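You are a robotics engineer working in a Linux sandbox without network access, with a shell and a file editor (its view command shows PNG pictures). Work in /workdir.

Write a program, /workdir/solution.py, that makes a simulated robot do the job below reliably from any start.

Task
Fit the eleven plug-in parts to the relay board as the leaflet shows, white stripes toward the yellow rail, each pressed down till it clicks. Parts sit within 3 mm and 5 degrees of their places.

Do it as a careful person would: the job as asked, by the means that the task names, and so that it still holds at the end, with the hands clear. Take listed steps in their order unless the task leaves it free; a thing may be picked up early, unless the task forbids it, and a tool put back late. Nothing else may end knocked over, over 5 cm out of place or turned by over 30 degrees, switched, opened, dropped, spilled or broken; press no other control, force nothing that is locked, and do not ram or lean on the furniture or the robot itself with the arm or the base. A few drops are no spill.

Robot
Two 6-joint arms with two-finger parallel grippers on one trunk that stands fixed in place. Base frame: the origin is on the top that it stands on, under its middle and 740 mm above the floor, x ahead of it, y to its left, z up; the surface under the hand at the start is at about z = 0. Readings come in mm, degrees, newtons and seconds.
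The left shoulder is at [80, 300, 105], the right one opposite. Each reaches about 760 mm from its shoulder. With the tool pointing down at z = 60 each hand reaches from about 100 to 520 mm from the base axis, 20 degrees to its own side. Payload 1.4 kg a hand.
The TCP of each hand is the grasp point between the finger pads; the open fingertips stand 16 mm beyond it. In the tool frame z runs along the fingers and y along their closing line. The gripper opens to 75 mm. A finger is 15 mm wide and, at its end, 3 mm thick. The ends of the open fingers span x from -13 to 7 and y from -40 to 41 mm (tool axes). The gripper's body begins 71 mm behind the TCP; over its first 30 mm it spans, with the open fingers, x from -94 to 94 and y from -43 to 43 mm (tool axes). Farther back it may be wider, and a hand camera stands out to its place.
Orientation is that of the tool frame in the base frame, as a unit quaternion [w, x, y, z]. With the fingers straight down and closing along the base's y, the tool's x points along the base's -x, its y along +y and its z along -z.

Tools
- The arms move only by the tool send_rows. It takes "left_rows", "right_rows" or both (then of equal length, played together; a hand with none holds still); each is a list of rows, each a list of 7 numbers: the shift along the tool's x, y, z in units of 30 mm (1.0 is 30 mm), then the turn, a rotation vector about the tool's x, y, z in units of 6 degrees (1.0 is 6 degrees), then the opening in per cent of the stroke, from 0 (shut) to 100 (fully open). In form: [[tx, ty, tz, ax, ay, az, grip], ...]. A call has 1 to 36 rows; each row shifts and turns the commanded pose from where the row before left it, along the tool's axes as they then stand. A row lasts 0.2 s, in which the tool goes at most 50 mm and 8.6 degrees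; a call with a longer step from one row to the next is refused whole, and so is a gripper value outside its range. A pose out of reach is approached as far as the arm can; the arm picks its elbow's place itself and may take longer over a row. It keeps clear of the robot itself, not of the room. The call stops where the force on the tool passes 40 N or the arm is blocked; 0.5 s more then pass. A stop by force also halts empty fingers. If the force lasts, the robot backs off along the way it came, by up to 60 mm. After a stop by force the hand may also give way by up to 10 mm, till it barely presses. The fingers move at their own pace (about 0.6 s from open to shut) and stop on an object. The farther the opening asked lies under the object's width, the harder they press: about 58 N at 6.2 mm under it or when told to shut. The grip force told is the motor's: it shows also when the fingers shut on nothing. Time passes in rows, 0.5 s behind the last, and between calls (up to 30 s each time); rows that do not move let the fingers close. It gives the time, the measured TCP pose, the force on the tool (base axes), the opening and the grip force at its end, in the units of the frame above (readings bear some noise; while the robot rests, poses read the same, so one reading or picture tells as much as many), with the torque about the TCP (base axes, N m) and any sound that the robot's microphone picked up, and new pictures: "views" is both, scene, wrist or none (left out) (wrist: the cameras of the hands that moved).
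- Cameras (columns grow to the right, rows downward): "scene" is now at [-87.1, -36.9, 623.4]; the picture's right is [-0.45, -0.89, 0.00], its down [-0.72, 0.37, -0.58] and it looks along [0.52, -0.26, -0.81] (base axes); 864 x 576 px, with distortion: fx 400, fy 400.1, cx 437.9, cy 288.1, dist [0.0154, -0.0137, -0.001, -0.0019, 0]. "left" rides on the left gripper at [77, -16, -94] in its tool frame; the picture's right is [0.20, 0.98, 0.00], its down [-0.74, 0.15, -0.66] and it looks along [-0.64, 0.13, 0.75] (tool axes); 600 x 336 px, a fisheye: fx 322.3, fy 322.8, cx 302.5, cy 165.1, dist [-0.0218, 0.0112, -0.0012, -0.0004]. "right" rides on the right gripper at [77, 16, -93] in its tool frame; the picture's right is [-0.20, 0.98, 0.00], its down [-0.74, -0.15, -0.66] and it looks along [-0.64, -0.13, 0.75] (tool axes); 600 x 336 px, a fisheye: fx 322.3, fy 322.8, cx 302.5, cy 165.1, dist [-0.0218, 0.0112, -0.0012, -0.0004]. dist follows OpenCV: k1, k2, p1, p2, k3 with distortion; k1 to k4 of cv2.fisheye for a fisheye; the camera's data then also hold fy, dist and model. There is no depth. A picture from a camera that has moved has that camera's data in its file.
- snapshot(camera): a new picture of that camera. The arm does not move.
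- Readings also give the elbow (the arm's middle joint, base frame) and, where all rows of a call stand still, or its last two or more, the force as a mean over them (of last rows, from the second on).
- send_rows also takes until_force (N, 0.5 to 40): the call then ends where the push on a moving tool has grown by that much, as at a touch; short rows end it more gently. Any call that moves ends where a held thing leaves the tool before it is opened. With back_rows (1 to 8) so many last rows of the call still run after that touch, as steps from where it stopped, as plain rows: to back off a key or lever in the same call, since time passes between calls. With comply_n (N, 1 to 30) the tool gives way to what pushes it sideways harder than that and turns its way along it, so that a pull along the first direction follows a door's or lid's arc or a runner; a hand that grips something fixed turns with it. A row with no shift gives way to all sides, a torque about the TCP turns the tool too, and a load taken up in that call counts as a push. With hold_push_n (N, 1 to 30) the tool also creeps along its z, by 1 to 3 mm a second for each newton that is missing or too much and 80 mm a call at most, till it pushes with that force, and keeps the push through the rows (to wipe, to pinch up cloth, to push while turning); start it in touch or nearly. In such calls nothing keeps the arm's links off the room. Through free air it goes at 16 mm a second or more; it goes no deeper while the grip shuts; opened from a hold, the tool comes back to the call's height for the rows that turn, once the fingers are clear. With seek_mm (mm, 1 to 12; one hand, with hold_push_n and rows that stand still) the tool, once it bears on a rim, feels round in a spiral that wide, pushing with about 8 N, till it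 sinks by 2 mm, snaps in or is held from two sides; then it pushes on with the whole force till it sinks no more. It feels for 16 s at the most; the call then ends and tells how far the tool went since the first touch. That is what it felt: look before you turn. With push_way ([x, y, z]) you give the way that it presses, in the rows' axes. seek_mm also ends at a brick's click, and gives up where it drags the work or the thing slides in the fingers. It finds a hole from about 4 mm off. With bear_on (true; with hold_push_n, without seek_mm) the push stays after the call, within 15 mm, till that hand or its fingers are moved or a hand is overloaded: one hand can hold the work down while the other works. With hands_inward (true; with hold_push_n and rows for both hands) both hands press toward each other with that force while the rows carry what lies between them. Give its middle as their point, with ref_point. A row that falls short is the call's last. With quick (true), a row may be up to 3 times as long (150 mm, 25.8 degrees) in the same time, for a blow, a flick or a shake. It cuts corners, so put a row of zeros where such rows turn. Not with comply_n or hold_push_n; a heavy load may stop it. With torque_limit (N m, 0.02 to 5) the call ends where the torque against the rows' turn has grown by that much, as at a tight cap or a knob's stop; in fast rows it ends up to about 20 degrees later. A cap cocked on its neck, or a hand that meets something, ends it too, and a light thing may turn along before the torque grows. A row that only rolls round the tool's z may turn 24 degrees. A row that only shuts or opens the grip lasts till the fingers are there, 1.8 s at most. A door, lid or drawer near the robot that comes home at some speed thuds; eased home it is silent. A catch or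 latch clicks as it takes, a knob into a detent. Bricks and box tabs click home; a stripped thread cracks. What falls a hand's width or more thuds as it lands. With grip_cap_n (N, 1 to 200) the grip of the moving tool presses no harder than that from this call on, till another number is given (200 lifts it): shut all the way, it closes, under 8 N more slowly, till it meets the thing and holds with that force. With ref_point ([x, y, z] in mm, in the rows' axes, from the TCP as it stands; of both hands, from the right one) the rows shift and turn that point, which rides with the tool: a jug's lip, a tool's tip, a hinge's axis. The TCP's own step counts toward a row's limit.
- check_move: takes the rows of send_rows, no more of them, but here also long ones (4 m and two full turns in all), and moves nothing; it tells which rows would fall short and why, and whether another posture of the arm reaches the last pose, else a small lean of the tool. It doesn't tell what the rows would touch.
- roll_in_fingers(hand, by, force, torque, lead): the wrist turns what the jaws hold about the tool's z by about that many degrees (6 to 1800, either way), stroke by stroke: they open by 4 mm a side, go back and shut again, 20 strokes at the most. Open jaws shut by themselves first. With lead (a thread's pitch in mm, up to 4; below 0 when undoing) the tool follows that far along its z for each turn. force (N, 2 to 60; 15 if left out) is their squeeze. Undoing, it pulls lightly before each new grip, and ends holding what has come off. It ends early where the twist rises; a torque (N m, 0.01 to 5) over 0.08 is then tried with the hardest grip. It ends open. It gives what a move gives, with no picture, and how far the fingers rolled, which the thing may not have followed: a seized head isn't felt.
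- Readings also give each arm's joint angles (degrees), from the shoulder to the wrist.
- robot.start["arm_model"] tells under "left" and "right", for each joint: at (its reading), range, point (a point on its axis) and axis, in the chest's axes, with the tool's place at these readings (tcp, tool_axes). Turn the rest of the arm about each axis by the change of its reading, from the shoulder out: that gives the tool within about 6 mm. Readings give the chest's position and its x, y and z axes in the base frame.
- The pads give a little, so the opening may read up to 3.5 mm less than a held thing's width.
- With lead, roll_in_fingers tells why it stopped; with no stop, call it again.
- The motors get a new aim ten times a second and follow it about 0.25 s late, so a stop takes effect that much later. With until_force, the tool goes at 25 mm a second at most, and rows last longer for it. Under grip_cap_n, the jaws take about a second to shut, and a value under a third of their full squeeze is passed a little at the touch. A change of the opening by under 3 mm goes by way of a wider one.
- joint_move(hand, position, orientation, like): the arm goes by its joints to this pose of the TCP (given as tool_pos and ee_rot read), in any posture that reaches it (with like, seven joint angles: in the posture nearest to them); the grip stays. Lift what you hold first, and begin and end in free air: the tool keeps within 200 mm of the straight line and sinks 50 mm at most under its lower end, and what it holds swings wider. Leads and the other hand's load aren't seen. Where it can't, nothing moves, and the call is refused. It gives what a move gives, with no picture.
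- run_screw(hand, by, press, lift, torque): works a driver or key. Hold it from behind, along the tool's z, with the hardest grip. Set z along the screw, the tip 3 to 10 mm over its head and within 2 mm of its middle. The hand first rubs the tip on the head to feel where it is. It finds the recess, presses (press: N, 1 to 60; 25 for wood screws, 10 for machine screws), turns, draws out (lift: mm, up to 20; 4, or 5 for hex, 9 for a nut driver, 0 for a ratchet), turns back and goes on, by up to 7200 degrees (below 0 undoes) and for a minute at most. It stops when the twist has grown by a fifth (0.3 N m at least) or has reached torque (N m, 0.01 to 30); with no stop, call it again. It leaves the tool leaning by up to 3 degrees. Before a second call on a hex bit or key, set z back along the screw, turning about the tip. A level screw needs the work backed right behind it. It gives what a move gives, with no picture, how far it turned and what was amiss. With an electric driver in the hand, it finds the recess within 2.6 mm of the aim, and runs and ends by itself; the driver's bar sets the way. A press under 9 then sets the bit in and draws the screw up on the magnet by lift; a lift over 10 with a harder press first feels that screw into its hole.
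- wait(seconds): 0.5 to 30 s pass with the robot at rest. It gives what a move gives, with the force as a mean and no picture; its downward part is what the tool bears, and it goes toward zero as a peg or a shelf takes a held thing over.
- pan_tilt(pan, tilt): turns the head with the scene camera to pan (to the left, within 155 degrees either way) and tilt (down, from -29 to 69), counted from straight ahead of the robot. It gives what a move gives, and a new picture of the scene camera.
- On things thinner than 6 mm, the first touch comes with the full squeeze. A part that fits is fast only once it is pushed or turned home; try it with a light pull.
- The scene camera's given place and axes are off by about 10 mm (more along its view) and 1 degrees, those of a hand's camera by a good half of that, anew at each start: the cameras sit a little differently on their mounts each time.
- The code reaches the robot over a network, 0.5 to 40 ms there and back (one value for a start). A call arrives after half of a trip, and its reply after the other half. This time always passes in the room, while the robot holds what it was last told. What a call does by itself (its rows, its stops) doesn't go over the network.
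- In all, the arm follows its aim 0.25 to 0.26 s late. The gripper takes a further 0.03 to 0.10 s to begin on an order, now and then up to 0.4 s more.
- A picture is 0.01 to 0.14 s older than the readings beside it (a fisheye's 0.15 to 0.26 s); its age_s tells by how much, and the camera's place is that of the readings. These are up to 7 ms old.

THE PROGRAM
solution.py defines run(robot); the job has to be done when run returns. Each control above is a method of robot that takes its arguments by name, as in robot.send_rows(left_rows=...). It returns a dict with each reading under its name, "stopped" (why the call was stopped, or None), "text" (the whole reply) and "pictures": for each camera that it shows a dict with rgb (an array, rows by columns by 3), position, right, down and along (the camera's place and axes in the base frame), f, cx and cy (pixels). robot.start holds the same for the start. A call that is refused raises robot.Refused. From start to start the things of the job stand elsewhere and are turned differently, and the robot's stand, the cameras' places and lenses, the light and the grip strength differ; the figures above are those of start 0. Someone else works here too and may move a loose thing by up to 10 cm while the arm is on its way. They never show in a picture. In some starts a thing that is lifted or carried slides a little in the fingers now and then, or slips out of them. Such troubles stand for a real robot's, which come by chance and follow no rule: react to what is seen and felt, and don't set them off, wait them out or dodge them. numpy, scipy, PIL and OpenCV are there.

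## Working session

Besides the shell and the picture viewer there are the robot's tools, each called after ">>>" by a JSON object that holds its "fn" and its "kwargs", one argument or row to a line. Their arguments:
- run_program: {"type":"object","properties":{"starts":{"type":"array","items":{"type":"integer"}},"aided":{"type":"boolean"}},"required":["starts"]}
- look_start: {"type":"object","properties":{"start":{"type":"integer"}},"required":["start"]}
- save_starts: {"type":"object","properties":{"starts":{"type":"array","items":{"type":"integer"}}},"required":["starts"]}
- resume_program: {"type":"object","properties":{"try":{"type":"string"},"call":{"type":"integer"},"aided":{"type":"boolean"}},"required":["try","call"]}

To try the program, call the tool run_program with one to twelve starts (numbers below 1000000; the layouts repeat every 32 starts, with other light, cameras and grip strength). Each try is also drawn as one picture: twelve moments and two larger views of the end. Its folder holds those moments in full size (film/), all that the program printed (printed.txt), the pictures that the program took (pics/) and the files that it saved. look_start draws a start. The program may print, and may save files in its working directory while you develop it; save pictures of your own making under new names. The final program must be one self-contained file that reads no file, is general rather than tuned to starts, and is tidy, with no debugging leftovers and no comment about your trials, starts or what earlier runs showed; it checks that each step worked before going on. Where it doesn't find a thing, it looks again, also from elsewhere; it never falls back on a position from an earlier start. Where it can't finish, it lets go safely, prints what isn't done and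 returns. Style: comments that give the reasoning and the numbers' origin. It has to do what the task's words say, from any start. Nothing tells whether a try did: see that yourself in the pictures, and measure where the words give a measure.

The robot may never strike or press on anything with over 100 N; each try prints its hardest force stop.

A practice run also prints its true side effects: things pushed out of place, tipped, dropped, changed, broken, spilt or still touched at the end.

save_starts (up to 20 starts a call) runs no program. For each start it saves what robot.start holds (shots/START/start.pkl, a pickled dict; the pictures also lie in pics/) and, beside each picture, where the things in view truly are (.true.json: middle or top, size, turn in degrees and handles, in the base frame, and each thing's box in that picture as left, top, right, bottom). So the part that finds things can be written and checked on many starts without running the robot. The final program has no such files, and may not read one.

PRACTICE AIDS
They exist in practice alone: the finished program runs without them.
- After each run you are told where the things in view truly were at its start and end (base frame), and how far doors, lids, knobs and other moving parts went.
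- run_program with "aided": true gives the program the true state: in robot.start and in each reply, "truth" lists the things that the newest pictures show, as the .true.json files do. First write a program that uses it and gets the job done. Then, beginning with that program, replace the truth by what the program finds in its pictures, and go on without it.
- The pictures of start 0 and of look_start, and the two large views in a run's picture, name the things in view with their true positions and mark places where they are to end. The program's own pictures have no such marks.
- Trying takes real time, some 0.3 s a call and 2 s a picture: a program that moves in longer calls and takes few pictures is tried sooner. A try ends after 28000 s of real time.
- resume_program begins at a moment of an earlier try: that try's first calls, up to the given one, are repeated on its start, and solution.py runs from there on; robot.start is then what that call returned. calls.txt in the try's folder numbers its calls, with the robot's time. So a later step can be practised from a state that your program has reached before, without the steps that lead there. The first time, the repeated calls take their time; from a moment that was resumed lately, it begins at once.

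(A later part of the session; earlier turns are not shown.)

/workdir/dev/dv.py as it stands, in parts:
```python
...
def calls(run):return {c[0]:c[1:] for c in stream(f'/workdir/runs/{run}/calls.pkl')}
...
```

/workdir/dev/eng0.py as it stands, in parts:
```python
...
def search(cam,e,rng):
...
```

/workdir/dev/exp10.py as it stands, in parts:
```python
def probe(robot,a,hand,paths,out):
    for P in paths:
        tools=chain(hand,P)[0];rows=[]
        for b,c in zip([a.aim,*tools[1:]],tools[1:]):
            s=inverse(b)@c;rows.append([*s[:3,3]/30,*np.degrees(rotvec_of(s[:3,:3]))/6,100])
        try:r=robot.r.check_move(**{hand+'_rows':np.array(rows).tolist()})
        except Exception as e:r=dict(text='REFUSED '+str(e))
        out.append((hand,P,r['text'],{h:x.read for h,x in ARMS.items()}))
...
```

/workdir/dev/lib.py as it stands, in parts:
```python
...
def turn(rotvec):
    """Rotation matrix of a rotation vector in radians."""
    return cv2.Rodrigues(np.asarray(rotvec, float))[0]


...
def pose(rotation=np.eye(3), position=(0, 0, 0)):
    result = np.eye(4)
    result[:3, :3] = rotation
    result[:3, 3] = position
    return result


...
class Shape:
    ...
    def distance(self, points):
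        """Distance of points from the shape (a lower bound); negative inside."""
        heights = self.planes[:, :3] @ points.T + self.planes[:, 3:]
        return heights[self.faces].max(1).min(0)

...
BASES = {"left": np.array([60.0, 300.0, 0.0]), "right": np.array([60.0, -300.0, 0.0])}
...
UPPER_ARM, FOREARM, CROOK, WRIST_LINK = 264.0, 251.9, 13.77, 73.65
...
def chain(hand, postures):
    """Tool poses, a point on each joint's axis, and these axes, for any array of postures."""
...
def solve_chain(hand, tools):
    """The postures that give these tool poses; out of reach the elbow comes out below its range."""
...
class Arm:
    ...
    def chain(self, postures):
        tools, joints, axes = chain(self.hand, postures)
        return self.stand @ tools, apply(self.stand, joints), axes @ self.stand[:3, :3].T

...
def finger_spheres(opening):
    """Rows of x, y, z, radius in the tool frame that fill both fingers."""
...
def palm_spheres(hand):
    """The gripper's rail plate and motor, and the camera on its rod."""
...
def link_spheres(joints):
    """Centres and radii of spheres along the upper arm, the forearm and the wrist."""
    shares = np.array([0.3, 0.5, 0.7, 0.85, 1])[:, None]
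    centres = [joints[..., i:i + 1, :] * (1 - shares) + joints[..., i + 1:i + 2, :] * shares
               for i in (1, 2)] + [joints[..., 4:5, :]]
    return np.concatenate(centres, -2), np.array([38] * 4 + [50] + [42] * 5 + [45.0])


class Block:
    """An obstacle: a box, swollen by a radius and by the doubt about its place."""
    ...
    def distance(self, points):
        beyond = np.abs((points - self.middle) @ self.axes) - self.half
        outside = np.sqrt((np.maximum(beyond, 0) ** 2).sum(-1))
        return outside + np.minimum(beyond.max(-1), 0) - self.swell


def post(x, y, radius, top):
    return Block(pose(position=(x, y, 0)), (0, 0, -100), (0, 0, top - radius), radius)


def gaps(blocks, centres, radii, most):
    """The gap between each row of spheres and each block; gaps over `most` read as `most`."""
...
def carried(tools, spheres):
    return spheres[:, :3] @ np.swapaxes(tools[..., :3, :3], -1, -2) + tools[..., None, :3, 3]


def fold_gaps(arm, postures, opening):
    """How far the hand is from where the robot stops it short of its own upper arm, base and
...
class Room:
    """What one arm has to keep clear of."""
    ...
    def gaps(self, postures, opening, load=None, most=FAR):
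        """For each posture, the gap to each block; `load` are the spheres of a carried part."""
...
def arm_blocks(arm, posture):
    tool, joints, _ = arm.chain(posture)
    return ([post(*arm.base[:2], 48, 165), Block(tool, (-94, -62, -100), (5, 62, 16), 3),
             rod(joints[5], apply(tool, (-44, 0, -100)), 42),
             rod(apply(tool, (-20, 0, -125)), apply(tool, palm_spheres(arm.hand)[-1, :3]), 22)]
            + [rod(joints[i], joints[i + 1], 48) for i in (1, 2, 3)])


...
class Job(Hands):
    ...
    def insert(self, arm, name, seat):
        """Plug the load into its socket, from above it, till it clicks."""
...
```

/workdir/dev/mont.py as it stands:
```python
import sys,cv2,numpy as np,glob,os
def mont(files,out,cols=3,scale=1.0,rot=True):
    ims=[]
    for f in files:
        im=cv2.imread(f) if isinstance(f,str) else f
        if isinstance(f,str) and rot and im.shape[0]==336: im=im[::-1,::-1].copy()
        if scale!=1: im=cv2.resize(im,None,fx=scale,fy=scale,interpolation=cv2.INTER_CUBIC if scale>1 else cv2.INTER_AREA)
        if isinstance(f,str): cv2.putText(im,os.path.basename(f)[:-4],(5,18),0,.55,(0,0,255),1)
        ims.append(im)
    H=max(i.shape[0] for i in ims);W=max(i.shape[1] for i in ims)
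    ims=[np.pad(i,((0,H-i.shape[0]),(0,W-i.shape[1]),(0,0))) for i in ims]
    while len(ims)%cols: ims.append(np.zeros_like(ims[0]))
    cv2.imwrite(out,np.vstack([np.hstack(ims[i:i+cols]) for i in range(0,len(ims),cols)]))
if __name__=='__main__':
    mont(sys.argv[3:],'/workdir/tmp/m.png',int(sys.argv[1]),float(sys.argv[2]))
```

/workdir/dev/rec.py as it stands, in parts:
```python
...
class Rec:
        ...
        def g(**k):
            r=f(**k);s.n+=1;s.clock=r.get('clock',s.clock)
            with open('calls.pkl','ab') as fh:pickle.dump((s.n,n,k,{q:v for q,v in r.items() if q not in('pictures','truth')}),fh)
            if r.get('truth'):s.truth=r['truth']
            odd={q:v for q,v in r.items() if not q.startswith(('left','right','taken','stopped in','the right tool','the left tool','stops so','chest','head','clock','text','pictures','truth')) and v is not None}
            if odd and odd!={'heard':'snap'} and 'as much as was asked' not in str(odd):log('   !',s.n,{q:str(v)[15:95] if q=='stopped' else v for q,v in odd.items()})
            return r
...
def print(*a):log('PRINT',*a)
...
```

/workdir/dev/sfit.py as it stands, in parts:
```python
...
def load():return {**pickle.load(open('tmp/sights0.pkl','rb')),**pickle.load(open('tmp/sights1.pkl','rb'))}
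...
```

```bash
cd /workdir; export OMP_NUM_THREADS=1 OPENBLAS_NUM_THREADS=1; cat > tmp/b4.py <<'E'
import sys;sys.path.insert(0,'dev')
from dv import *
from scipy.optimize import least_squares
D=pickle.load(open('tmp/probes.pkl','rb'))
class A:
    def __init__(s,h):s.hand=h
    def readings_for(s,p):return p
def spheres(hand,P):
    T,J,_=chain(hand,P);f=finger_spheres(75)[::3];p=palm_spheres(hand);L,r=link_spheres(J)
    C=np.concatenate([carried(T,f),carried(T,p),L],1)*[1,1 if hand=='right' else -1,1]
    cls=np.r_[[0]*len(f),[1]*25,[2]*3,3,[4]*5,5,[6]*4,7,[8]*4,9,10]
    return C,np.r_[f[:,3],p[:,3],r],cls
F=[];B=[];PB=[]
for f,hand,P,k,why,reads in D:
    C,R,cls=spheres(hand,P);fg=fold_gaps(A(hand),P,75)
    kk=min(k,36)
    F.append(C[max(1,kk-5):kk])
    if 'body' in why and k>1 and fg[k]>10:B.append(C[k]);PB.append((hand,P[k],fg[k]))
F=np.concatenate(F);B=np.array(B);print(F.shape,B.shape)
def cap(C,a,b):
    a=np.array(a,float);o=C-a;u=b-a;s=np.clip(o@u/(u@u),0,1);return np.linalg.norm(o-s[...,None]*u,axis=-1)
def parts(x,C):
    r=R+np.r_[0,x[6:16]][cls]
    d1=cap(C,[x[0],0,0],np.array([x[1],0,600]))-x[2]
    d2=cap(C,[x[3],0,0],np.array([x[3],0,x[4]]))-x[5]
    d3=cap(C,[60,300,0],np.array([60,300,x[16]]))-x[17]
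    d4=cap(C,[60,300-x[18],30],np.array([60,300+x[18],30]))-x[19]
    return np.stack([d1,d2,d3,d4],1)-r
def model(x,C):return parts(x,C).min((1,2))
x0=np.r_[0,-165,20,0,40,50,np.zeros(10),100,55,90,30]
F=F[model(x0,F)<60];print(F.shape)
def res(x):return np.r_[np.minimum(model(x,F)-1,0),np.maximum(model(x,B)+1,0),x[6:16]*.05]
r=least_squares(res,x0,loss='soft_l1',f_scale=3,diff_step=None,x_scale=10);x=r.x
print(round(r.cost),x.round(),np.percentile(model(x,F),[0,1,5]),np.percentile(model(x,B),[50,90,95,99,100]))
m=model(x,B);pp=parts(x,B)
for i in np.argsort(-m)[:22]:
    a,b=np.unravel_index(pp[i].argmin(),pp[i].shape);print(PB[i][0][0],PB[i][1].round(),round(PB[i][2]),round(m[i]),a,cls[b],B[i][b].round())
import collections;print(collections.Counter((p.min(1).argmin(),cls[p.min(0).argmin()]) for p in pp))
E
python3 tmp/b4.py
```

```text
(5800, 75, 3) (236, 75, 3)
(1857, 75, 3)
1661 [  34. -178.   22.   -7.   59.   53.    9.   -7.    9.   -9.   -9.    0.    6.  -17.    3.  -17.  110.   45.   78.   42.] [-18.88  -3.39   2.47] [-7.74  5.14 11.45 34.34 60.08]
r [ 55. -33. 141.  75. -33.  82.] 11 60 1 0 [ 32. -97. 106.]
r [-81. -57. 150.  35.  30.  11.] 11 49 0 7 [  27. -101.  248.]
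r [ 57. -34. 156.  50. -52.  67.] 10 38 1 0 [  1. -78. 108.]
r [ 96.   3. 135.  64.  29.  38.] 29 28 0 9 [ 34. -58. 229.]
l [-107.   -7.  110.   84.  -41.   90.] 114 25 0 1 [ 12. -47. 202.]
r [ 87.  23. 139.  59.  45. -91.] 11 19 1 9 [ 72. -43. 134.]
r [106. -10. 118.  77.   5. -91.] 79 19 0 0 [-10. -49. 165.]
l [-103.  -11.  132.   53.  -46.   50.] 93 18 0 3 [ 28. -49. 153.]
r [-60. -85. 128.  79.   9. -63.] 37 17 1 7 [-63. -91. 127.]
r [ 99.   7.  48.  64. -29. -67.] 206 13 0 1 [-78.   4. 478.]
l [ 63. -77. 124.  63. -39. -29.] 45 13 0 7 [-46. -88. 165.]
r [98. 31. 80. 37. -7. -7.] 233 12 3 0 [ 14. 206.  56.]
r [123.  -5.  56.  58.  36. -28.] 167 11 0 1 [-103.  -24.  528.]
r [101.   3. 116.  80.  25.  -9.] 35 9 0 3 [ 29. -31. 160.]
r [91. 26. 97. 27.  4. 82.] 240 8 3 0 [ 18. 231.  60.]
r [ 79.  35. 103.  86.   3. -17.] 51 8 1 1 [73. -9. 44.]
l [-85.  34.  81.  43.  12.  87.] 227 8 3 0 [108. 240.  47.]
r [ 82.  -0. 113.  75. -40. -23.] 50 8 0 1 [  7. -12. 219.]
r [ 78.  36.  96.  -2. -20. -78.] 253 7 3 0 [115. 212.  33.]
r [ 96.  37.  86.  48.  36. -88.] 223 7 3 0 [ 61. 195.  82.]
r [104. -16. 134.  39.  48.  76.] 108 7 0 1 [ 25. -23. 150.]
r [104. -14.  87.  34.  -1.  16.] 235 6 0 0 [-80.  12. 432.]
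Counter({(np.int64(0), np.int64(0)): 52, (np.int64(0), np.int64(1)): 42, (np.int64(0), np.int64(9)): 24, (np.int64(0), np.int64(5)): 22, (np.int64(1), np.int64(0)): 19, (np.int64(3), np.int64(0)): 18, (np.int64(0), np.int64(2)): 16, (np.int64(0), np.int64(8)): 12, (np.int64(0), np.int64(3)): 6, (np.int64(1), np.int64(5)): 5, (np.int64(0), np.int64(7)): 4, (np.int64(3), np.int64(1)): 4, (np.int64(0), np.int64(4)): 3, (np.int64(1), np.int64(1)): 3, (np.int64(1), np.int64(3)): 2, (np.int64(1), np.int64(7)): 2, (np.int64(1), np.int64(4)): 1, (np.int64(1), np.int64(9)): 1})
```

```bash
cd /workdir; export OMP_NUM_THREADS=1 OPENBLAS_NUM_THREADS=1; cat tmp/a1.py; python3 tmp/a1.py 2>&1 | tail -30; grep -l check_move dev/*.py; ls runs/*/*.pkl | grep -v "state\|calls\|notes"
```

```text
import sys; sys.path.insert(0,'dev')
from dv import *
for r in ['016_start0','016_start26','016_start5','016_start4','016_start2','016_start1']:
    f=open(f'runs/{r}/calls.pkl','rb')
    while True:
        try:n,name,k,rep=pickle.load(f)
        except EOFError:break
        ks=[q for q in rep if 'out of reach' in q]
        if ks:
            h='right' if 'right_rows' in k else 'left'
            print(r,n,len(k[h+'_rows']),[(q,str(rep[q])[:260]) for q in ks],rep[h+'_joint angles'])
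016_start0 13 19 [('right hand out of reach, approached as far as the arm can', "row 1 (row 1: the arm would meet the robot's body; short by 8.0 mm and 7.0 degrees)")] [-2.7, -61.7, 0.0, 147.7, 34.2, 89.1, -19.4]
016_start0 14 19 [('right hand out of reach, approached as far as the arm can', "row 1 (row 1: the arm would meet the robot's body; short by 8.0 mm and 7.0 degrees)")] [-2.7, -61.7, 0.0, 147.7, 34.2, 89.1, -19.4]
016_start26 55 36 [('right hand out of reach, approached as far as the arm can', "row 36 (row 36: the arm would meet the robot's body; short by 4.0 mm and 2.0 degrees)")] [-61.0, -48.3, 0.0, 135.1, 81.0, 88.5, 106.6]
016_start26 56 2 [('right hand out of reach, approached as far as the arm can', "row 1 (row 1: the arm would meet the robot's body; short by 5.0 mm and 3.0 degrees)")] [-62.3, -48.4, 0.0, 135.1, 81.0, 88.2, 105.9]
016_start26 57 2 [('right hand out of reach, approached as far as the arm can', "row 1 (row 1: the arm would meet the robot's body; short by 5.0 mm and 3.0 degrees)")] [-62.3, -48.4, 0.0, 135.1, 81.0, 88.2, 105.9]
016_start26 81 14 [('right hand out of reach, approached as far as the arm can', "row 7 (row 7: the arm would meet the robot's body; short by 7.0 mm and 5.0 degrees)")] [-57.0, -30.1, 0.0, 136.2, 81.4, 76.6, 75.3]
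016_start26 300 34 [('right hand out of reach, approached as far as the arm can', "row 15 (row 15: the arm would meet the robot's body; short by 1.0 mm and 3.0 degrees)")] [94.5, -33.9, 0.0, 134.9, 57.4, 110.8, 7.5]
016_start26 301 19 [('right hand out of reach, approached as far as the arm can', "row 1 (row 1: the arm would meet the robot's body; short by 2.0 mm and 7.0 degrees)")] [94.5, -33.9, 0.0, 134.9, 57.4, 110.8, 7.5]
016_start26 302 19 [('right hand out of reach, approached as far as the arm can', "row 1 (row 1: the arm would meet the robot's body; short by 2.0 mm and 7.0 degrees)")] [94.5, -33.9, 0.0, 134.9, 57.4, 110.8, 7.5]
016_start26 303 19 [('right hand out of reach, approached as far as the arm can', "row 1 (row 1: the arm would meet the robot's body; short by 2.0 mm and 7.0 degrees)")] [94.5, -33.9, 0.0, 134.9, 57.4, 110.8, 7.5]
016_start26 304 19 [('right hand out of reach, approached as far as the arm can', "row 1 (row 1: the arm would meet the robot's body; short by 2.0 mm and 7.0 degrees)")] [94.5, -33.9, 0.0, 134.9, 57.4, 110.8, 7.5]
016_start26 305 19 [('right hand out of reach, approached as far as the arm can', "row 1 (row 1: the arm would meet the robot's body; short by 3.0 mm and 7.0 degrees)")] [94.5, -33.9, 0.0, 134.9, 57.4, 110.8, 7.5]
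016_start5 348 4 [('right hand out of reach, approached as far as the arm can', 'row 3 (row 3: the arm would meet the other arm; short by 27.0 mm and 1.0 degrees)')] [76.3, 43.5, 0.0, 52.1, 74.5, 72.3, -53.3]
016_start5 349 2 [('right hand out of reach, approached as far as the arm can', 'row 1 (row 1: the arm would meet the other arm; short by 30.0 mm and 2.0 degrees)')] [76.3, 43.5, 0.0, 52.1, 74.5, 72.3, -53.3]
016_start5 350 2 [('right hand out of reach, approached as far as the arm can', 'row 1 (row 1: the arm would meet the other arm; short by 31.0 mm and 2.0 degrees)')] [76.3, 43.5, 0.0, 52.1, 74.5, 72.3, -53.3]
016_start5 351 14 [('right hand out of reach, approached as far as the arm can', 'row 1 (row 1: the arm would meet the other arm; short by 3.0 mm and 7.0 degrees)')] [76.3, 43.9, 0.0, 51.4, 75.0, 72.3, -53.3]
016_start5 352 14 [('right hand out of reach, approached as far as the arm can', 'row 1 (row 1: the arm would meet the other arm; short by 3.0 mm and 7.0 degrees)')] [76.3, 43.9, 0.0, 51.4, 75.0, 72.3, -53.3]
016_start5 353 14 [('right hand out of reach, approached as far as the arm can', 'row 1 (row 1: the arm would meet the other arm; short by 3.0 mm and 7.0 degrees)')] [76.3, 43.9, 0.0, 51.4, 75.0, 72.3, -53.3]
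016_start4 590 15 [('right hand out of reach, approached as far as the arm can', 'row 13 (row 13: the arm would meet the other arm; short by 5.0 mm and 0.0 degrees)')] [57.3, 40.3, 0.0, 57.7, 55.1, 99.7, 17.8]
016_start4 591 3 [('right hand out of reach, approached as far as the arm can', 'row 1 (row 1: the arm would meet the other arm; short by 24.0 mm and 1.0 degrees)')] [57.4, 40.3, 0.0, 57.7, 55.2, 99.7, 17.7]
016_start4 592 3 [('right hand out of reach, approached as far as the arm can', 'row 1 (row 1: the arm would meet the other arm; short by 25.0 mm and 1.0 degrees)')] [57.4, 40.3, 0.0, 57.7, 55.2, 99.7, 17.7]
016_start4 614 18 [('right hand out of reach, approached as far as the arm can', 'row 17 (row 17: the arm would meet the other arm; short by 11.0 mm and 0.0 degrees)')] [73.1, 48.9, 0.0, 40.1, 83.0, 98.8, 68.5]
016_start4 615 2 [('right hand out of reach, approached as far as the arm can', 'row 1 (row 1: the arm would meet the other arm; short by 17.0 mm and 1.0 degrees)')] [73.1, 48.9, 0.0, 40.1, 82.9, 98.7, 68.5]
016_start4 616 2 [('right hand out of reach, approached as far as the arm can', 'row 1 (row 1: the arm would meet the other arm; short by 16.0 mm and 1.0 degrees)')] [73.1, 48.9, 0.0, 40.1, 82.9, 98.7, 68.5]
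016_start4 617 14 [('right hand out of reach, approached as far as the arm can', 'row 1 (row 1: the arm would meet the other arm; short by 2.0 mm and 6.0 degrees)')] [73.0, 50.0, 0.0, 38.1, 83.8, 98.7, 68.0]
016_start4 618 14 [('right hand out of reach, approached as far as the arm can', 'row 1 (row 1: the arm would meet the other arm; short by 3.0 mm and 7.0 degrees)')] [73.2, 50.1, 0.0, 37.9, 84.0, 98.8, 68.0]
016_start4 619 13 [('right hand out of reach, approached as far as the arm can', 'row 1 (row 1: the arm would meet the other arm; short by 3.0 mm and 7.0 degrees)')] [73.2, 50.1, 0.0, 37.9, 84.0, 98.8, 68.0]
016_start2 48 36 [('right hand out of reach, approached as far as the arm can', 'row 35 (row 35: the arm would meet the other arm; short by 24.0 mm and 1.0 degrees)')] [66.2, 35.5, 0.0, 65.8, 63.0, 97.8, 22.0]
016_start2 49 2 [('right hand out of reach, approached as far as the arm can', 'row 1 (row 1: the arm would meet the other arm; short by 25.0 mm and 1.0 degrees)')] [66.2, 35.5, 0.0, 65.8, 63.0, 97.8, 22.0]
016_start2 50 2 [('right hand out of reach, approached as far as the arm can', 'row 1 (row 1: the arm would meet the other arm; short by 27.0 mm and 1.0 degrees)')] [66.2, 35.5, 0.0, 65.8, 63.0, 97.8, 22.0]
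dev/exp1.py
dev/exp10.py
dev/exp6.py
dev/lib.py
dev/smoke.py
runs/004_start0/log.pkl
runs/005_start0/log.pkl
runs/006_start0/log.pkl
runs/007_start3/log.pkl
runs/007_start7/log.pkl
runs/008_start1/rec.pkl
runs/008_start18/rec.pkl
runs/008_start2/rec.pkl
runs/008_start21/rec.pkl
runs/008_start31/rec.pkl
runs/008_start6/rec.pkl
runs/010_start7/probe.pkl
runs/010_start9/probe.pkl
runs/017_start1/probe.pkl
runs/017_start4/touch.pkl
runs/017_start5/probe.pkl
```

```bash
cd /workdir; export OMP_NUM_THREADS=1 OPENBLAS_NUM_THREADS=1; cat > tmp/b5.py <<'E'
import sys;sys.path.insert(0,'dev')
from dv import *
class A:
    def __init__(s,h):s.hand=h
    def readings_for(s,p):return p
def rd(rep,h='right'):return np.delete(rep[h+'_joint angles'],2)-[0,0,0,0,90,0]
for run,ns in(('016_start0',(11,12,13)),('016_start26',(55,81,300))):
    c=calls(run)
    for n in ns:
        f,k,r=c[n];print(run,n,f,{q:v for q,v in k.items() if 'rows' not in q},r.get('stopped'),rd(r))
        if f!='send_rows':continue
        m=n-1
        while 'right_joint angles' not in c[m][2]:m-=1
        p=rd(c[m][2]);T=chain('right',p)[0];P=[p]
        for row in k['right_rows']:
            T=T@pose(turn(np.radians(np.array(row[3:6])*6)),np.array(row[:3])*30);P.append(solve_chain('right',T))
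        P=np.array(P);w=row[6]*.75;fg=fold_gaps(A('right'),P,w)
        i=np.abs(P-rd(r)).max(1).argmin()
        for j in range(max(0,i-1),min(len(P),i+3)):print('   ',j,P[j].round(),fg[j].round(),w)
d=pickle.load(open('runs/010_start7/probe.pkl','rb'));print(len(d),d[0])
E
python3 tmp/b5.py
```

```text
Traceback (most recent call last):
  File "/workdir/tmp/b5.py", line 10, in <module>
    f,k,r=c[n];print(run,n,f,{q:v for q,v in k.items() if 'rows' not in q},r.get('stopped'),rd(r))
                                                                                            ~~^^^
  File "/workdir/tmp/b5.py", line 6, in rd
    def rd(rep,h='right'):return np.delete(rep[h+'_joint angles'],2)-[0,0,0,0,90,0]
                                           ~~~^^^^^^^^^^^^^^^^^^^
KeyError: 'right_joint angles'
```

```bash
cd /workdir; export OMP_NUM_THREADS=1 OPENBLAS_NUM_THREADS=1; sed -i 's/f,k,r=c\[n\];print/f,k,r=c[n]\n        if f!="send_rows":continue\n        print/' tmp/b5.py; python3 tmp/b5.py | cut -c1-600
```

```text
016_start0 12 send_rows {} None [ -2.7 -61.7 147.7  34.2  -0.9 -19.4]
    16 [ -2. -62. 148.  34.  -0. -24.] 19.0 75.0
    17 [ -2. -62. 148.  34.  -0. -17.] 8.0 75.0
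    18 [ -2. -62. 148.  35.  -1. -10.] 2.0 75.0
    19 [ -2. -61. 149.  35.  -1.  -3.] 1.0 75.0
016_start0 13 send_rows {} None [ -2.7 -61.7 147.7  34.2  -0.9 -19.4]
    0 [ -3. -62. 148.  34.  -1. -19.] 11.0 75.0
    1 [ -3. -62. 148.  34.  -1. -12.] 4.0 75.0
    2 [ -3. -61. 149.  35.  -1.  -5.] 1.0 75.0
016_start26 55 send_rows {} None [-61.  -48.3 135.1  81.   -1.5 106.6]
    35 [-62. -46. 133.  80.  -2. 101.] 19.0 75.0
    36 [-64. -48. 136.  81.  -2. 106.] 9.0 75.0
016_start26 81 send_rows {} None [-57.  -30.1 136.2  81.4 -13.4  75.3]
    6 [-56. -30. 136.  81. -13.  79.] 10.0 75.0
    7 [-55. -28. 136.  81. -15.  73.] 10.0 75.0
    8 [-54. -25. 136.  81. -17.  68.] 9.0 75.0
    9 [-52. -23. 136.  81. -19.  62.] 8.0 75.0
016_start26 300 send_rows {} None [ 94.5 -33.9 134.9  57.4  20.8   7.5]
    13 [ 91. -34. 135.  57.  19.  15.] 15.0 46.0
    14 [ 93. -34. 135.  57.  20.  10.] 8.0 46.0
    15 [ 95. -33. 135.  57.  21.   5.] 3.0 46.0
    16 [ 97. -33. 136.  57.  23.  -0.] 2.0 46.0
450 ('left', array([[  0.39, -10.09,  80.34,  50.33,   0.4 ,   0.1 ],
       [  2.23, -10.32,  82.36,  50.47,   1.76,  -2.54],
       [  4.08, -10.56,  84.37,  50.6 ,   3.11,  -5.17],
       [  5.92, -10.8 ,  86.39,  50.73,   4.47,  -7.81],
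       [  7.77, -11.04,  88.4 ,  50.87,   5.82, -10.45],
       [  9.61, -11.28,  90.42,  51.  ,   7.18, -13.08],
       [ 11.45, -11.52,  92.43,  51.13,   8.53, -15.72],
       [ 13.3 , -11.76,  94.45,  51.27,   9.88, -18.35],
       [ 15.14, -12.  ,  96.46,  51.4 ,  11.24, -20.99],
       [ 16.98, -12.24,  98.48,  51.53,  12.59, -23.63],
       [ 18.83, -12.47, 100.49,  51.66,  13.95, -26.26],
       [ 20.67, -12.71, 102.51,  51.8 ,  15.3 , -28.9 ],
       [ 22.52, -12.95, 104.52,  51.93,  16.65, -31.54],
       [ 24.36, -13.19, 106.54,  52.06,  18.01, -34.17],
       [ 26.2 , -13.43, 108.55,  52.2 ,  19.36, -36.81],
       [ 28.05, -13.67, 110.57,  52.33,  20.72, -39.44],
       [ 29.89, -13.91, 112.58,  52.46,  22.07, -42.08],
       [ 31.74, -14.15, 114.6 ,  52.6 ,  23.43, -44.72],
       [ 33.58, -14.39, 116.61,  52.73,  24.78, -47.35],
       [ 35.42, -14.62, 118.63,  52.86,  26.13, -49.99],
       [ 37.27, -14.86, 120.64,  52.99,  27.49, -52.63],
       [ 39.11, -15.1 , 122.66,  53.13,  28.84, -55.26],
       [ 40.96, -15.34, 124.67,  53.26,  30.2 , -57.9 ],
       [ 42.8 , -15.58, 126.69,  53.39,  31.55, -60.53],
       [ 44.64, -15.82, 128.7 ,  53.53,  32.9 , -63.17],
       [ 46.49, -16.06, 130.72,  53.66,  34.26, -65.81],
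       [ 48.33, -16.3 , 132.73,  53.79,  35.61, -68.44],
       [ 50.18, -16.54, 134.75,  53.93,  36.97, -71.08],
       [ 52.02, -16.77, 136.76,  54.06,  38.32, -73.72],
       [ 53.86, -17.01, 138.78,  54.19,  39.67, -76.35],
       [ 55.71, -17.25, 140.79,  54.33,  41.03, -78.99]]), 'every row is in reach')
```

```bash
cd /workdir; export OMP_NUM_THREADS=1 OPENBLAS_NUM_THREADS=1; cat > tmp/b6.py <<'E'
import sys;sys.path.insert(0,'dev')
from dv import *
import re,collections
from scipy.optimize import least_squares
D=[d[1:5] for d in pickle.load(open('tmp/probes.pkl','rb'))]
for f in ('010_start7','010_start9'):
    for e in pickle.load(open(f'runs/{f}/probe.pkl','rb')):
        hand,P,text=e[:3];m=re.search(r'\(row (\d+): (.*?);',text)
        D.append((hand,P,int(m[1]) if m else 99,m[2] if m else ''))
        if len(e)>3:print(e[3:]);break
print(collections.Counter(d[3] for d in D))
pickle.dump(D,open('tmp/probes_all.pkl','wb'))
def terms(hand,postures,opening=75):
    tools, joints, _ = chain(hand, postures)
    fingers, palm = finger_spheres(opening)[::3], palm_spheres(hand)
    spheres = np.vstack([fingers, palm])
    thickness = np.r_[np.full(len(fingers), 47), np.where(palm[:, 2] > -80, 56, 34)]
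    centres, upper = carried(tools, spheres), (joints[:, 2] - joints[:, 1])[:, None]
    offsets = centres - joints[:, None, 1]
    share = np.clip((offsets * upper).sum(-1, keepdims=True) / UPPER_ARM ** 2, 0, 1)
    result = np.linalg.norm(offsets - share * upper, axis=-1) - thickness
    plate = Block(pose(position=BASES[hand]), (-17, -92, 0), (17, 92, 51), 17)
    column = post(*BASES[hand][:2], 55, 158).distance(centres) + 12 * (thickness == 47)
    return np.stack([result,plate.distance(centres),column],1)- spheres[:, 3],spheres,share[...,0]
B=[];F=[]
for hand,P,k,why in D:
    t,sp,sh=terms(hand,P)
    if 'body' in why and k>1 and t[k].min()<25:
        a,b=np.unravel_index(t[k].argmin(),t[k].shape);B.append((t[k].min(),t[k-1].min(),a,b,sh[k,b],P[k],hand))
    for j in range(1,min(k,len(P))):
        if t[j].min()<0:
            a,b=np.unravel_index(t[j].argmin(),t[j].shape);F.append((t[j].min(),a,b))
print(len(B),np.percentile([b[0] for b in B],[5,25,50,75,90,95,100]),np.percentile([b[1] for b in B],[5,25,50,75,90,95,100]),len(F))
for b in sorted(B,key=lambda b:-b[0])[:40]:print(round(b[0]),round(b[1]),b[2],sp[b[3]].round(),round(b[4],2),b[5].round(),b[6][0])
E
python3 tmp/b6.py | cut -c1-200
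```

```text
Counter({'': 959, "the arm would meet the robot's body": 800, 'the arm would meet the other arm': 293, "the arm can't take that pose from this posture": 8})
557 [-14.39  -8.    -4.28  -0.07   3.84   6.76  13.99] [-4.48  1.77  5.69  9.6  14.18 17.13 26.25] 130
14 23 1 [-53. -51. -62.  10.] 0.0 [ 60.  -2. 145.  50. -38.  93.] r
14 25 1 [-21.  51. -62.  10.] 0.0 [ 60. -54. 161.  40. -47. -80.] r
13 26 0 [-84. -35. -79.  10.] 0.01 [-60. -46. 139.  74. -21. 104.] r
12 19 1 [-53. -51. -62.  10.] 0.0 [ 95.   9. 135.  82. -40.  11.] r
12 22 0 [-53. -51. -62.  10.] 0.0 [-51.  16. 140.  74. -24.  64.] r
12 23 0 [-84.  35. -79.  10.] 0.03 [ 76. -27. 138.  78.  19. -92.] l
12 16 0 [  88.   18. -107.   19.] 0.2 [ 25. -34. 140.  58. -49.  10.] l
11 16 2 [  88.   18. -107.   19.] 0.0 [-81. -57. 150.  35.  30.  11.] r
11 20 1 [-84.  35. -79.  10.] 0.0 [ 87.  23. 139.  59.  45. -91.] r
11 25 0 [-84. -35. -79.  10.] 0.0 [ 55. -33. 141.  75. -33.  82.] r
11 20 1 [ 4. 39. 10.  2.] 0.0 [ 94.  19. 124.  73.  23. -15.] r
11 22 1 [-84. -35. -79.  10.] 0.0 [ 39. -21. 157.  41. -51. 103.] r
11 21 1 [-37.  51. -50.  10.] 0.0 [-66. -61. 161.  47.  27. -99.] r
10 19 1 [-53. -51. -62.  10.] 0.0 [ 57. -34. 156.  50. -52.  67.] r
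10 26 1 [-84. -35. -79.  10.] 0.0 [-67.   8. 141.  62. -28.  77.] r
10 14 0 [  88.   18. -107.   19.] 0.2 [ -8. -39. 134.  82. -32. -52.] r
9 11 1 [-37.  51. -50.  10.] 0.0 [-20. -14. 159.  55.  66. -59.] l
8 20 0 [-84.  35. -79.  10.] 0.02 [  72.  -21.  141.   73.   -1. -116.] l
8 17 1 [  88.   18. -107.   19.] 0.0 [ 83. -28. 150.  27. -38. -45.] r
8 20 1 [-21.  51. -62.  10.] 0.0 [-39. -32. 159.  38.  44. -45.] l
8 18 1 [-53. -51. -62.  10.] 0.0 [ 25. -34. 157.  57. -50.  82.] l
8 15 0 [  88.   18. -107.   19.] 0.17 [-36. -21. 137.  59.  27. -12.] r
8 14 0 [-84. -35. -79.  10.] 0.0 [-65. -70. 142.  82. -41.  61.] r
8 11 0 [  88.   18. -107.   19.] 0.17 [  3.   2. 142.  57. -35.  15.] l
7 17 0 [ -4.  35. -79.  10.] 0.0 [111. -70. 144.  66. -24. -75.] r
7 19 0 [ -4.  35. -79.  10.] 0.0 [-74. -13. 144.  67. -27. -74.] r
7 17 1 [-44.  47. -37.   8.] 0.0 [-74.  -3. 144.  58.  35. -74.] r
7 15 1 [-36. -45. -26.   6.] 0.0 [ 43. -36. 154.  58. -40.  69.] r
7 20 0 [-84.  35. -79.  10.] 0.0 [ -4. -55. 142.  73.  17. -92.] l
7 13 0 [-53. -51. -62.  10.] 0.0 [ 98. -18. 143.  77. -36.  67.] r
7 19 0 [ -2.  47. -37.   8.] 0.0 [ 41. -49. 140.  72. -25. -74.] r
7 19 0 [-84.  35. -79.  10.] 0.0 [-70. -12. 141.  74.  32. -99.] l
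6 18 1 [-21.  51. -62.  10.] 0.0 [ 90. -55. 162.  35.   4. -63.] r
6 10 0 [  88.   18. -107.   19.] 0.25 [-11. -31. 137.  75. -12. -36.] r
6 11 0 [  88.   18. -107.   19.] 0.12 [ 44.  -5. 141.  61.  -1. -29.] r
6 12 0 [-64. -35. -79.  10.] 0.0 [ 68. -50. 149.  69. -39.  69.] l
6 10 2 [  88.   18. -107.   19.] 0.0 [-16. -56. 155.  31.  13.  -7.] l
6 15 2 [  88.   18. -107.   19.] 0.0 [-33. -29. 145.  41.  41.  12.] r
6 17 0 [-84.  35. -79.  10.] 0.0 [ 52. -49. 144.  71.  20. -86.] l
6 20 0 [-64.  35. -79.  10.] 0.0 [ 74. -43. 148.  64.  18. -88.] l
```

```bash
cd /workdir; export OMP_NUM_THREADS=1 OPENBLAS_NUM_THREADS=1; cat > tmp/b7.py <<'E'
import sys;sys.path.insert(0,'dev')
from dv import *
D=pickle.load(open('tmp/probes.pkl','rb'))
class A:
    def __init__(s,h):s.hand=h;s.base=BASES[h]
    def chain(s,p):return chain(s.hand,p)
    def readings_for(s,p):return p
import collections
B=[];F=[]
for f,hand,P,k,why,reads in D:
    o='left' if hand=='right' else 'right'
    room=Room(A(hand),arm_blocks(A(o),reads[o]));g=room.gaps(P,75,most=150)
    if 'other' in why and k>1:B.append((g[k].min(),g[k-1].min(),g[k].argmin(),round(reads[o][0]/10),P[k]))
    if k>1:F.append(g[:min(k,36)].min())
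print(np.percentile([b[0] for b in B],[5,25,50,75,90,95,100]),np.percentile([b[1] for b in B],[5,25,50,75,90,95,100]),np.percentile(F,[0,1,5,25]))
for a in range(7):
    x=[(b[0]+b[1])/2 for b in B if b[2]==a]
    if x:print(a,len(x),np.percentile(x,[5,25,50,75,90,100]))
c=calls('016_start5')
for run,n in(('016_start5',348),('016_start4',590),('016_start4',614),('016_start2',48)):
    r=calls(run)[n][2]
    R=np.delete(r['right_joint angles'],2)-[0,0,0,0,90,0];L=(np.delete(r['left_joint angles'],2)-[0,0,0,0,90,0])*[-1,1,1,1,-1,-1]
    print(R,L,Room(A('right'),arm_blocks(A('left'),L)).gaps(R[None],75,most=150),chain('left',L)[0][:3,3],chain('right',R)[0][:3,3])
E
python3 tmp/b7.py | cut -c1-250
```

```text
[-39.43 -19.19  -7.68   1.81  13.82  23.19  43.78] [-39.21  -7.22   5.34  15.21  25.03  31.86  60.67] [-61.96 -41.67 -22.97  15.32]
0 19 [-14.18  -9.03  -2.49   6.43  13.55  24.62]
1 47 [-47.7  -39.34 -29.25   2.72  21.19  27.57]
2 3 [-49.4  -38.7  -25.34 -25.28 -25.25 -25.23]
3 16 [-31.06 -25.14 -18.03  -8.58  -5.2    9.57]
4 196 [-19.31  -8.33   0.41   9.59  19.97  52.22]
5 11 [-2.03  2.52  6.62 10.19 32.42 38.18]
6 1 [4.69 4.69 4.69 4.69 4.69 4.69]
[ 76.3  43.5  52.1  74.5 -17.7 -53.3] [ -9.6 -24.  110.2  60.3   0.3  -0.4] [[77.06 30.97 62.7  31.13 62.54 62.08 56.37]] [305.29 257.32 197.46] [154.18 158.05  88.19]
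[57.3 40.3 57.7 55.1  9.7 17.8] [ -9.3 -25.2 110.8  52.1  -0.1  -0.8] [[150.     4.31  73.69 104.71 150.   142.34 103.49]] [332.67 255.02 214.97] [349.56 123.69  98.44]
[73.1 48.9 40.1 83.   8.8 68.5] [ -9.2 -25.3 110.8  52.   -0.1  -0.8] [[80.89 20.51 47.33 32.06 67.87 55.34 41.15]] [332.91 255.47 215.64] [185.46 164.55  98.25]
[66.2 35.5 65.8 63.   7.8 22. ] [ -8.7 -25.3 111.   58.9  -0.6  -1.5] [[150.    25.52  75.03  84.72 144.44 111.03  85.41]] [307.47 262.73 200.36] [247.82 110.35  87.68]
```

```bash
cd /workdir; export OMP_NUM_THREADS=1 OPENBLAS_NUM_THREADS=1; cut -c1-220 runs/017_start4/log.txt | tail -60; python3 - <<'E'
import sys;sys.path.insert(0,'/workdir/dev')
from dv import *
c=calls('016_start26')
for n in range(538,560):
    f,k,r=c[n]
    if f=='send_rows':
        h='right' if 'right_rows' in k else 'left'
        print(n,len(k[h+'_rows']),np.round(np.sum(k[h+'_rows'],0)[:6]*[30,30,30,6,6,6]),r[h+'_tool_pos'],r[h+'_ft_force'],r[h+'_joint angles'],str(r['stopped'])[:150])
print(c[545][2]['text'])
E
```

```text
look round 6 ora(8,82) blu(28,-146) red(293,15) gre(334,141) ora(198,-244) pur(560,-256) gre(635,-265) yel(423,-469) blu(285,-266) blu(312,-271) 2 1
calibrated right 7 pic 13 [2. 6. 4. 4. 2. 7. 6.] [ 14.1 -12.1  -4.6  -0.1  -0.7   0.8] [-0.9  0.5 -0.1  3.6 -0.7  1.2]
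look round 16 ora(10,76) blu(29,-152) red(294,20) gre(336,146) ora(199,-239) pur(561,-250) gre(637,-260) yel(423,-465) blu(285,-261) blu(312,-266) 2 1
  approach 39 short 19.3 [-1.6  1.1 19.1]
touch 0 0 46 low -0.9 [ -5.1 -24.4  14.5   1.4] h 15.1 down in tool [ -0.8  -0.2 100. ] F [0.3, 0.4, 0.2] [0.01, 0.03, -0.02]
  approach 46 short 20.6 [-0.8  0.4 20.6]
touch 0 30 46 low 0.6 [  4.  -24.4  14.5   1.4] h 16.6 down in tool [49.9 -0.1 86.7] F [-0.2, 0.0, -0.6] [0.03, -0.01, 0.0]
  approach 53 short 21.4 [ 4.2 -0.6 21.4]
touch 0 45 46 low 1.6 [ 4.  24.4 14.5  1.4] h 15.9 down in tool [72.5  0.  68.9] F [-0.8, -0.8, 0.0] [0.03, 0.0, -0.01]
  approach 60 short 21.1 [ 1.  -1.8 21.5]
touch 0 45 75 low 1.3 [  4.  -39.   14.5   1.4] h 15.9 down in tool [70.5 -0.2 70.9] F [-0.8, 0.4, -0.3] [-0.05, -0.06, 0.0]
  approach 67 short 21.3 [ 0.4  0.5 21.4]
touch 0 45 25 low 1.3 [ 4.  13.9 14.5  1.4] h 15.9 down in tool [70.8  0.3 70.6] F [-0.1, -0.7, -2.2] [-0.03, -0.08, 0.02]
  approach 74 short 21.3 [ 0.7 -0.6 21.3]
touch 0 45 0 low 1.2 [ 4.  -1.4 14.5  1.4] h 15.7 down in tool [70.8 -0.2 70.7] F [0.5, 0.0, -0.4] [-0.01, -0.02, -0.02]
  approach 81 short 12.6 [ 0.8 -0.8 12.6]
touch 0 55 46 low -8.1 [  88.   18. -107.   19.] h 22.3 down in tool [82.2 -0.1 57. ] F [0.9, -0.3, 0.0] [0.02, 0.04, -0.01]
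  approach 88 short 13.4 [-0.6  1.9 13.4]
touch 0 65 46 low -6.4 [  88.   18. -107.   19.] h 47.0 down in tool [90.6  0.  42.4] F [1.3, -0.5, 1.0] [0.05, 0.09, -0.01]
skip 0 75
skip 0 75
  approach 95 short 21.0 [ 0.3 -0.2 21. ]
touch 0 37 46 low 1.0 [  4.  -24.4  14.5   1.4] h 16.4 down in tool [60.2 -0.1 79.9] F [-0.5, 0.8, 0.2] [0.0, 0.01, 0.04]
   ! 100 {'stopped': '6 (right hand): the force on the tool passed its limit at 40 N (the readings are'}
  approach 102 short 21.1 [ 4.7 -3.5 21.2]
touch 90 45 46 low 0.9 [ -5.1 -24.4  14.5   1.4] h 30.2 down in tool [ -0.2 -74.3  66.9] F [0.6, 0.1, -0.4] [0.01, 0.0, 0.01]
skip 90 60
skip 90 75
skip 90 75
skip 90 75
skip -90 60
skip -90 75
  approach 109 short 21.6 [ 1.6 -0.4 21.3]
touch 45 45 46 low 1.4 [  4.  -24.4  14.5   1.4] h 27.2 down in tool [ 50.4 -50.   70.4] F [0.7, 0.3, -0.1] [-0.04, 0.01, 0.03]
   ! 114 {'stopped': '5 (right hand): the force on the tool passed its limit at 40 N (the readings are'}
   ! 115 {'stopped': '3 (right hand): the force on the tool passed its limit at 40 N (the readings are'}
  approach 116 short 22.6 [ 5.6 -4.4 22.5]
touch 45 60 46 low 2.8 [  4.  -24.4  14.5   1.4] h 28.6 down in tool [ 63.9 -62.9  44.2] F [1.6, -1.3, 0.3] [0.01, 0.01, 0.03]
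  approach 123 short 21.6 [ 1.7  0.1 21.4]
touch -45 45 46 low 1.4 [ 4.  24.4 14.5  1.4] h 27.3 down in tool [50.1 50.2 70.5] F [0.7, -0.1, -0.9] [0.0, -0.01, -0.04]
   ! 129 {'stopped': '2 (right hand): the force on the tool passed its limit at 40 N (the readings are'}
  approach 130 short 18.4 [ 4.7 -0.4 18.3]
touch -45 60 46 low -5.7 [  88.   18. -107.   19.] h 28.8 down in tool [62.4 62.2 47.3] F [1.3, 0.0, 0.0] [-0.01, -0.01, 0.01]
skip 45 75
skip -45 75
   ! 135 {'stopped': '6 (right hand): the force on the tool passed its limit at 40 N (the readings are'}
  approach 137 short 21.7 [ 5.4 -3.4 21.7]
touch 22 50 20 low 1.9 [  4.  -11.4  14.5   1.4] h 18.7 down in tool [ 72.3 -29.7  62.4] F [0.2, 0.1, -1.5] [-0.04, -0.02, 0.01]
  approach 144 short 21.0 [ 4.1 -0.7 21. ]
touch -22 50 20 low -2.9 [  88.   18. -107.   19.] h 18.9 down in tool [72.6 29.4 62.1] F [0.6, 0.0, -0.6] [0.0, 0.02, 0.01]
skip 115 60
skip -115 60
skip 0 -35
skip 0 -45
538 19 [ 87.  49. -23. -24.   1. -87.] [640.1, -490.8, 72.1] [15.2, -5.8, 10.5] [-18.7, 70.9, 0.0, 9.7, 62.4, 88.8, 2.0] None
540 14 [ 259.    3. -141.   11.   21.   82.] [609.7, -481.8, 8.2] [-78.0, 26.4, 1.2] [-18.8, 69.3, 0.0, 24.1, 61.0, 88.9, 1.9] stopped in row 1 (right hand): the force on the tool passed its limit at 40 N (the readings are from after the stop); the commanded pose is now the me
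541 28 [ 120. -697. -314.   46.   -4.   74.] [610.1, -480.5, 7.8] [-101.3, 34.1, -4.0] [-18.6, 69.1, 0.0, 24.5, 60.8, 88.9, 1.9] stopped in row 1 (right hand): the force on the tool passed its limit at 40 N (the readings are from after the stop); the commanded pose is now the me
542 28 [ 120. -698. -315.   46.   -4.   74.] [609.5, -483.2, 7.8] [-67.9, 23.9, 5.1] [-18.9, 70.0, 0.0, 22.6, 61.9, 88.8, 1.9] stopped in row 1 (right hand): the force on the tool passed its limit at 40 N (the readings are from after the stop); the commanded pose is now the me
543 28 [ 120. -697. -316.   46.   -4.   74.] [609.2, -482.7, 7.7] [-73.3, 25.4, 1.3] [-18.9, 69.6, 0.0, 23.6, 61.4, 88.8, 1.8] stopped in row 1 (right hand): the force on the tool passed its limit at 40 N (the readings are from after the stop); the commanded pose is now the me
544 28 [ 120. -697. -315.   46.   -4.   74.] [606.4, -480.5, 1.5] [-122.7, 42.5, -7.2] [-18.7, 69.4, 0.0, 25.2, 61.1, 88.9, 1.9] stopped in row 1 (right hand): the force on the tool passed its limit at 40 N (the readings are from after the stop); the commanded pose is now the me
545 28 [ 117. -696. -318.   46.   -5.   74.] [607.8, -481.9, 3.9] [-83.0, 27.6, 0.5] [-18.8, 70.7, 0.0, 22.0, 62.5, 88.9, 1.9] stopped in row 1 (right hand): the force on the tool passed its limit at 40 N (the readings are from after the stop); the commanded pose is now the me
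546 28 [ 119. -698. -317.   46.   -5.   74.] [609.7, -483.1, 7.7] [-68.4, 24.3, 4.0] [-18.9, 70.1, 0.0, 22.5, 61.9, 88.8, 1.8] stopped in row 1 (right hand): the force on the tool passed its limit at 40 N (the readings are from after the stop); the commanded pose is now the me
547 28 [ 121. -698. -316.   46.   -4.   74.] [609.6, -481.5, 7.3] [-73.9, 24.8, 2.2] [-18.7, 69.7, 0.0, 23.4, 61.5, 88.9, 1.9] stopped in row 1 (right hand): the arm was blocked (hand on something outside); the commanded pose is now the measured one
548 28 [ 120. -698. -315.   46.   -4.   74.] [609.7, -482.9, 8.6] [-72.0, 24.9, 1.6] [-18.9, 69.3, 0.0, 24.0, 61.0, 88.8, 1.9] stopped in row 1 (right hand): the force on the tool passed its limit at 40 N (the readings are from after the stop); the commanded pose is now the me
549 28 [ 119. -697. -315.   46.   -4.   74.] [611.2, -482.2, 11.1] [-112.8, 38.8, -6.9] [-18.7, 68.8, 0.0, 24.5, 60.6, 88.9, 1.9] stopped in row 1 (right hand): the force on the tool passed its limit at 40 N (the readings are from after the stop); the commanded pose is now the me
550 28 [ 120. -698. -313.   47.   -4.   74.] [608.1, -482.3, 5.4] [-88.5, 30.3, -0.6] [-18.9, 69.7, 0.0, 23.7, 61.5, 88.8, 1.9] stopped in row 1 (right hand): the force on the tool passed its limit at 40 N (the readings are from after the stop); the commanded pose is now the me
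551 28 [ 119. -696. -317.   46.   -5.   74.] [605.3, -481.5, 0.2] [-126.3, 43.1, -8.5] [-18.9, 69.6, 0.0, 24.9, 61.3, 88.8, 1.8] stopped in row 1 (right hand): the arm was blocked (hand on something outside); the commanded pose is now the measured one
552 28 [ 118. -694. -319.   45.   -6.   74.] [611.6, -481.3, 10.2] [-62.5, 21.0, 4.9] [-18.7, 69.9, 0.0, 22.5, 61.7, 88.9, 1.9] stopped in row 1 (right hand): the force on the tool passed its limit at 40 N (the readings are from after the stop); the commanded pose is now the me
553 28 [ 121. -699. -314.   47.   -4.   74.] [613.7, -484.3, 16.5] [-73.4, 25.6, 1.0] [-18.9, 68.6, 0.0, 23.9, 60.5, 88.9, 1.9] stopped in row 1 (right hand): the force on the tool passed its limit at 40 N (the readings are from after the stop); the commanded pose is now the me
554 20 [ 260.  437. -159.  -28.   27.  -85.] [607.9, -475.3, 6.1] [-82.1, 29.2, -0.7] [-18.3, 69.5, 0.0, 23.9, 62.1, 88.6, 2.1] stopped in row 1 (right hand): the force on the tool passed its limit at 40 N (the readings are from after the stop); the commanded pose is now the me
555 23 [ 346.   91. -162.    4.   38.    7.] [607.7, -472.6, 4.2] [-109.0, 34.8, -6.1] [-17.9, 69.5, 0.0, 24.2, 62.1, 89.0, 2.1] stopped in row 1 (right hand): the force on the tool passed its limit at 40 N (the readings are from after the stop); the commanded pose is now the me
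556 27 [ 118. -701. -315.   46.   -5.   75.] [606.1, -474.2, 2.5] [-65.6, 21.9, 2.6] [-18.2, 70.1, 0.0, 23.4, 62.7, 89.0, 2.1] stopped in row 1 (right hand): the force on the tool passed its limit at 40 N (the readings are from after the stop); the commanded pose is now the me
557 21 [ 376.   90. -266.    4.   -3.   -0.] [609.3, -469.3, 9.6] [-83.9, 32.1, 4.9] [-17.7, 68.5, 0.0, 25.1, 61.6, 88.6, 2.2] stopped in row 1 (right hand): the force on the tool passed its limit at 40 N (the readings are from after the stop); the commanded pose is now the me
558 27 [ 117. -701. -314.   47.   -5.   75.] [613.4, -461.5, 12.1] [-80.2, 24.0, 2.4] [-16.7, 68.8, 0.0, 24.2, 61.9, 89.0, 2.2] stopped in row 1 (right hand): the force on the tool passed its limit at 40 N (the readings are from after the stop); the commanded pose is now the me
559 20 [ 203.  365. -159.  -54.  -18.  -69.] [610.2, -461.1, 5.3] [-84.9, 25.7, -0.3] [-16.8, 70.2, 0.0, 22.5, 63.3, 89.1, 2.3] stopped in row 1 (right hand): the force on the tool passed its limit at 40 N (the readings are from after the stop); the commanded pose is now the me
clock: 1160.5
left_tool_pos: [319.8, 244.7, 209.8]
left_ee_rot: [0.337, 0.12, 0.933, -0.032]
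left_ft_force: [-0.4, 0.5, -0.4]
left_moment: [-0.03, -0.01, -0.04]
left_width: 75.0
left_gripper_force: 0.0
left_joint angles: [12.1, -25.3, 0.0, 110.7, 55.1, 89.5, -2.4]
left_elbow: [-30.3, 319.0, 344.4]
right_tool_pos: [607.8, -481.9, 3.9]
right_ee_rot: [0.213, 0.174, 0.961, -0.023]
right_ft_force: [-83.0, 27.6, 0.5]
right_moment: [-0.13, -0.15, 0.04]
right_width: 75.2
right_gripper_force: 0.1
right_joint angles: [-18.8, 70.7, 0.0, 22.0, 62.5, 88.9, 1.9]
right_elbow: [315.5, -385.9, 188.8]
right joints allow a turn about the tool's z of: [120.0, -120.0]
chest position: [-0.0, -0.1, 105.1]
chest axes: [[1.0, 0.0, 0.0005], [0.0, 1.0, -0.0004], [-0.0005, 0.0004, 1.0]]
head pan, tilt: [-39.1, 37.4]
stops so far: 8, the hardest at 40 N
stopped in row 1 (right hand): the force on the tool passed its limit at 40 N (the readings are from after the stop); the commanded pose is now the measured one
```

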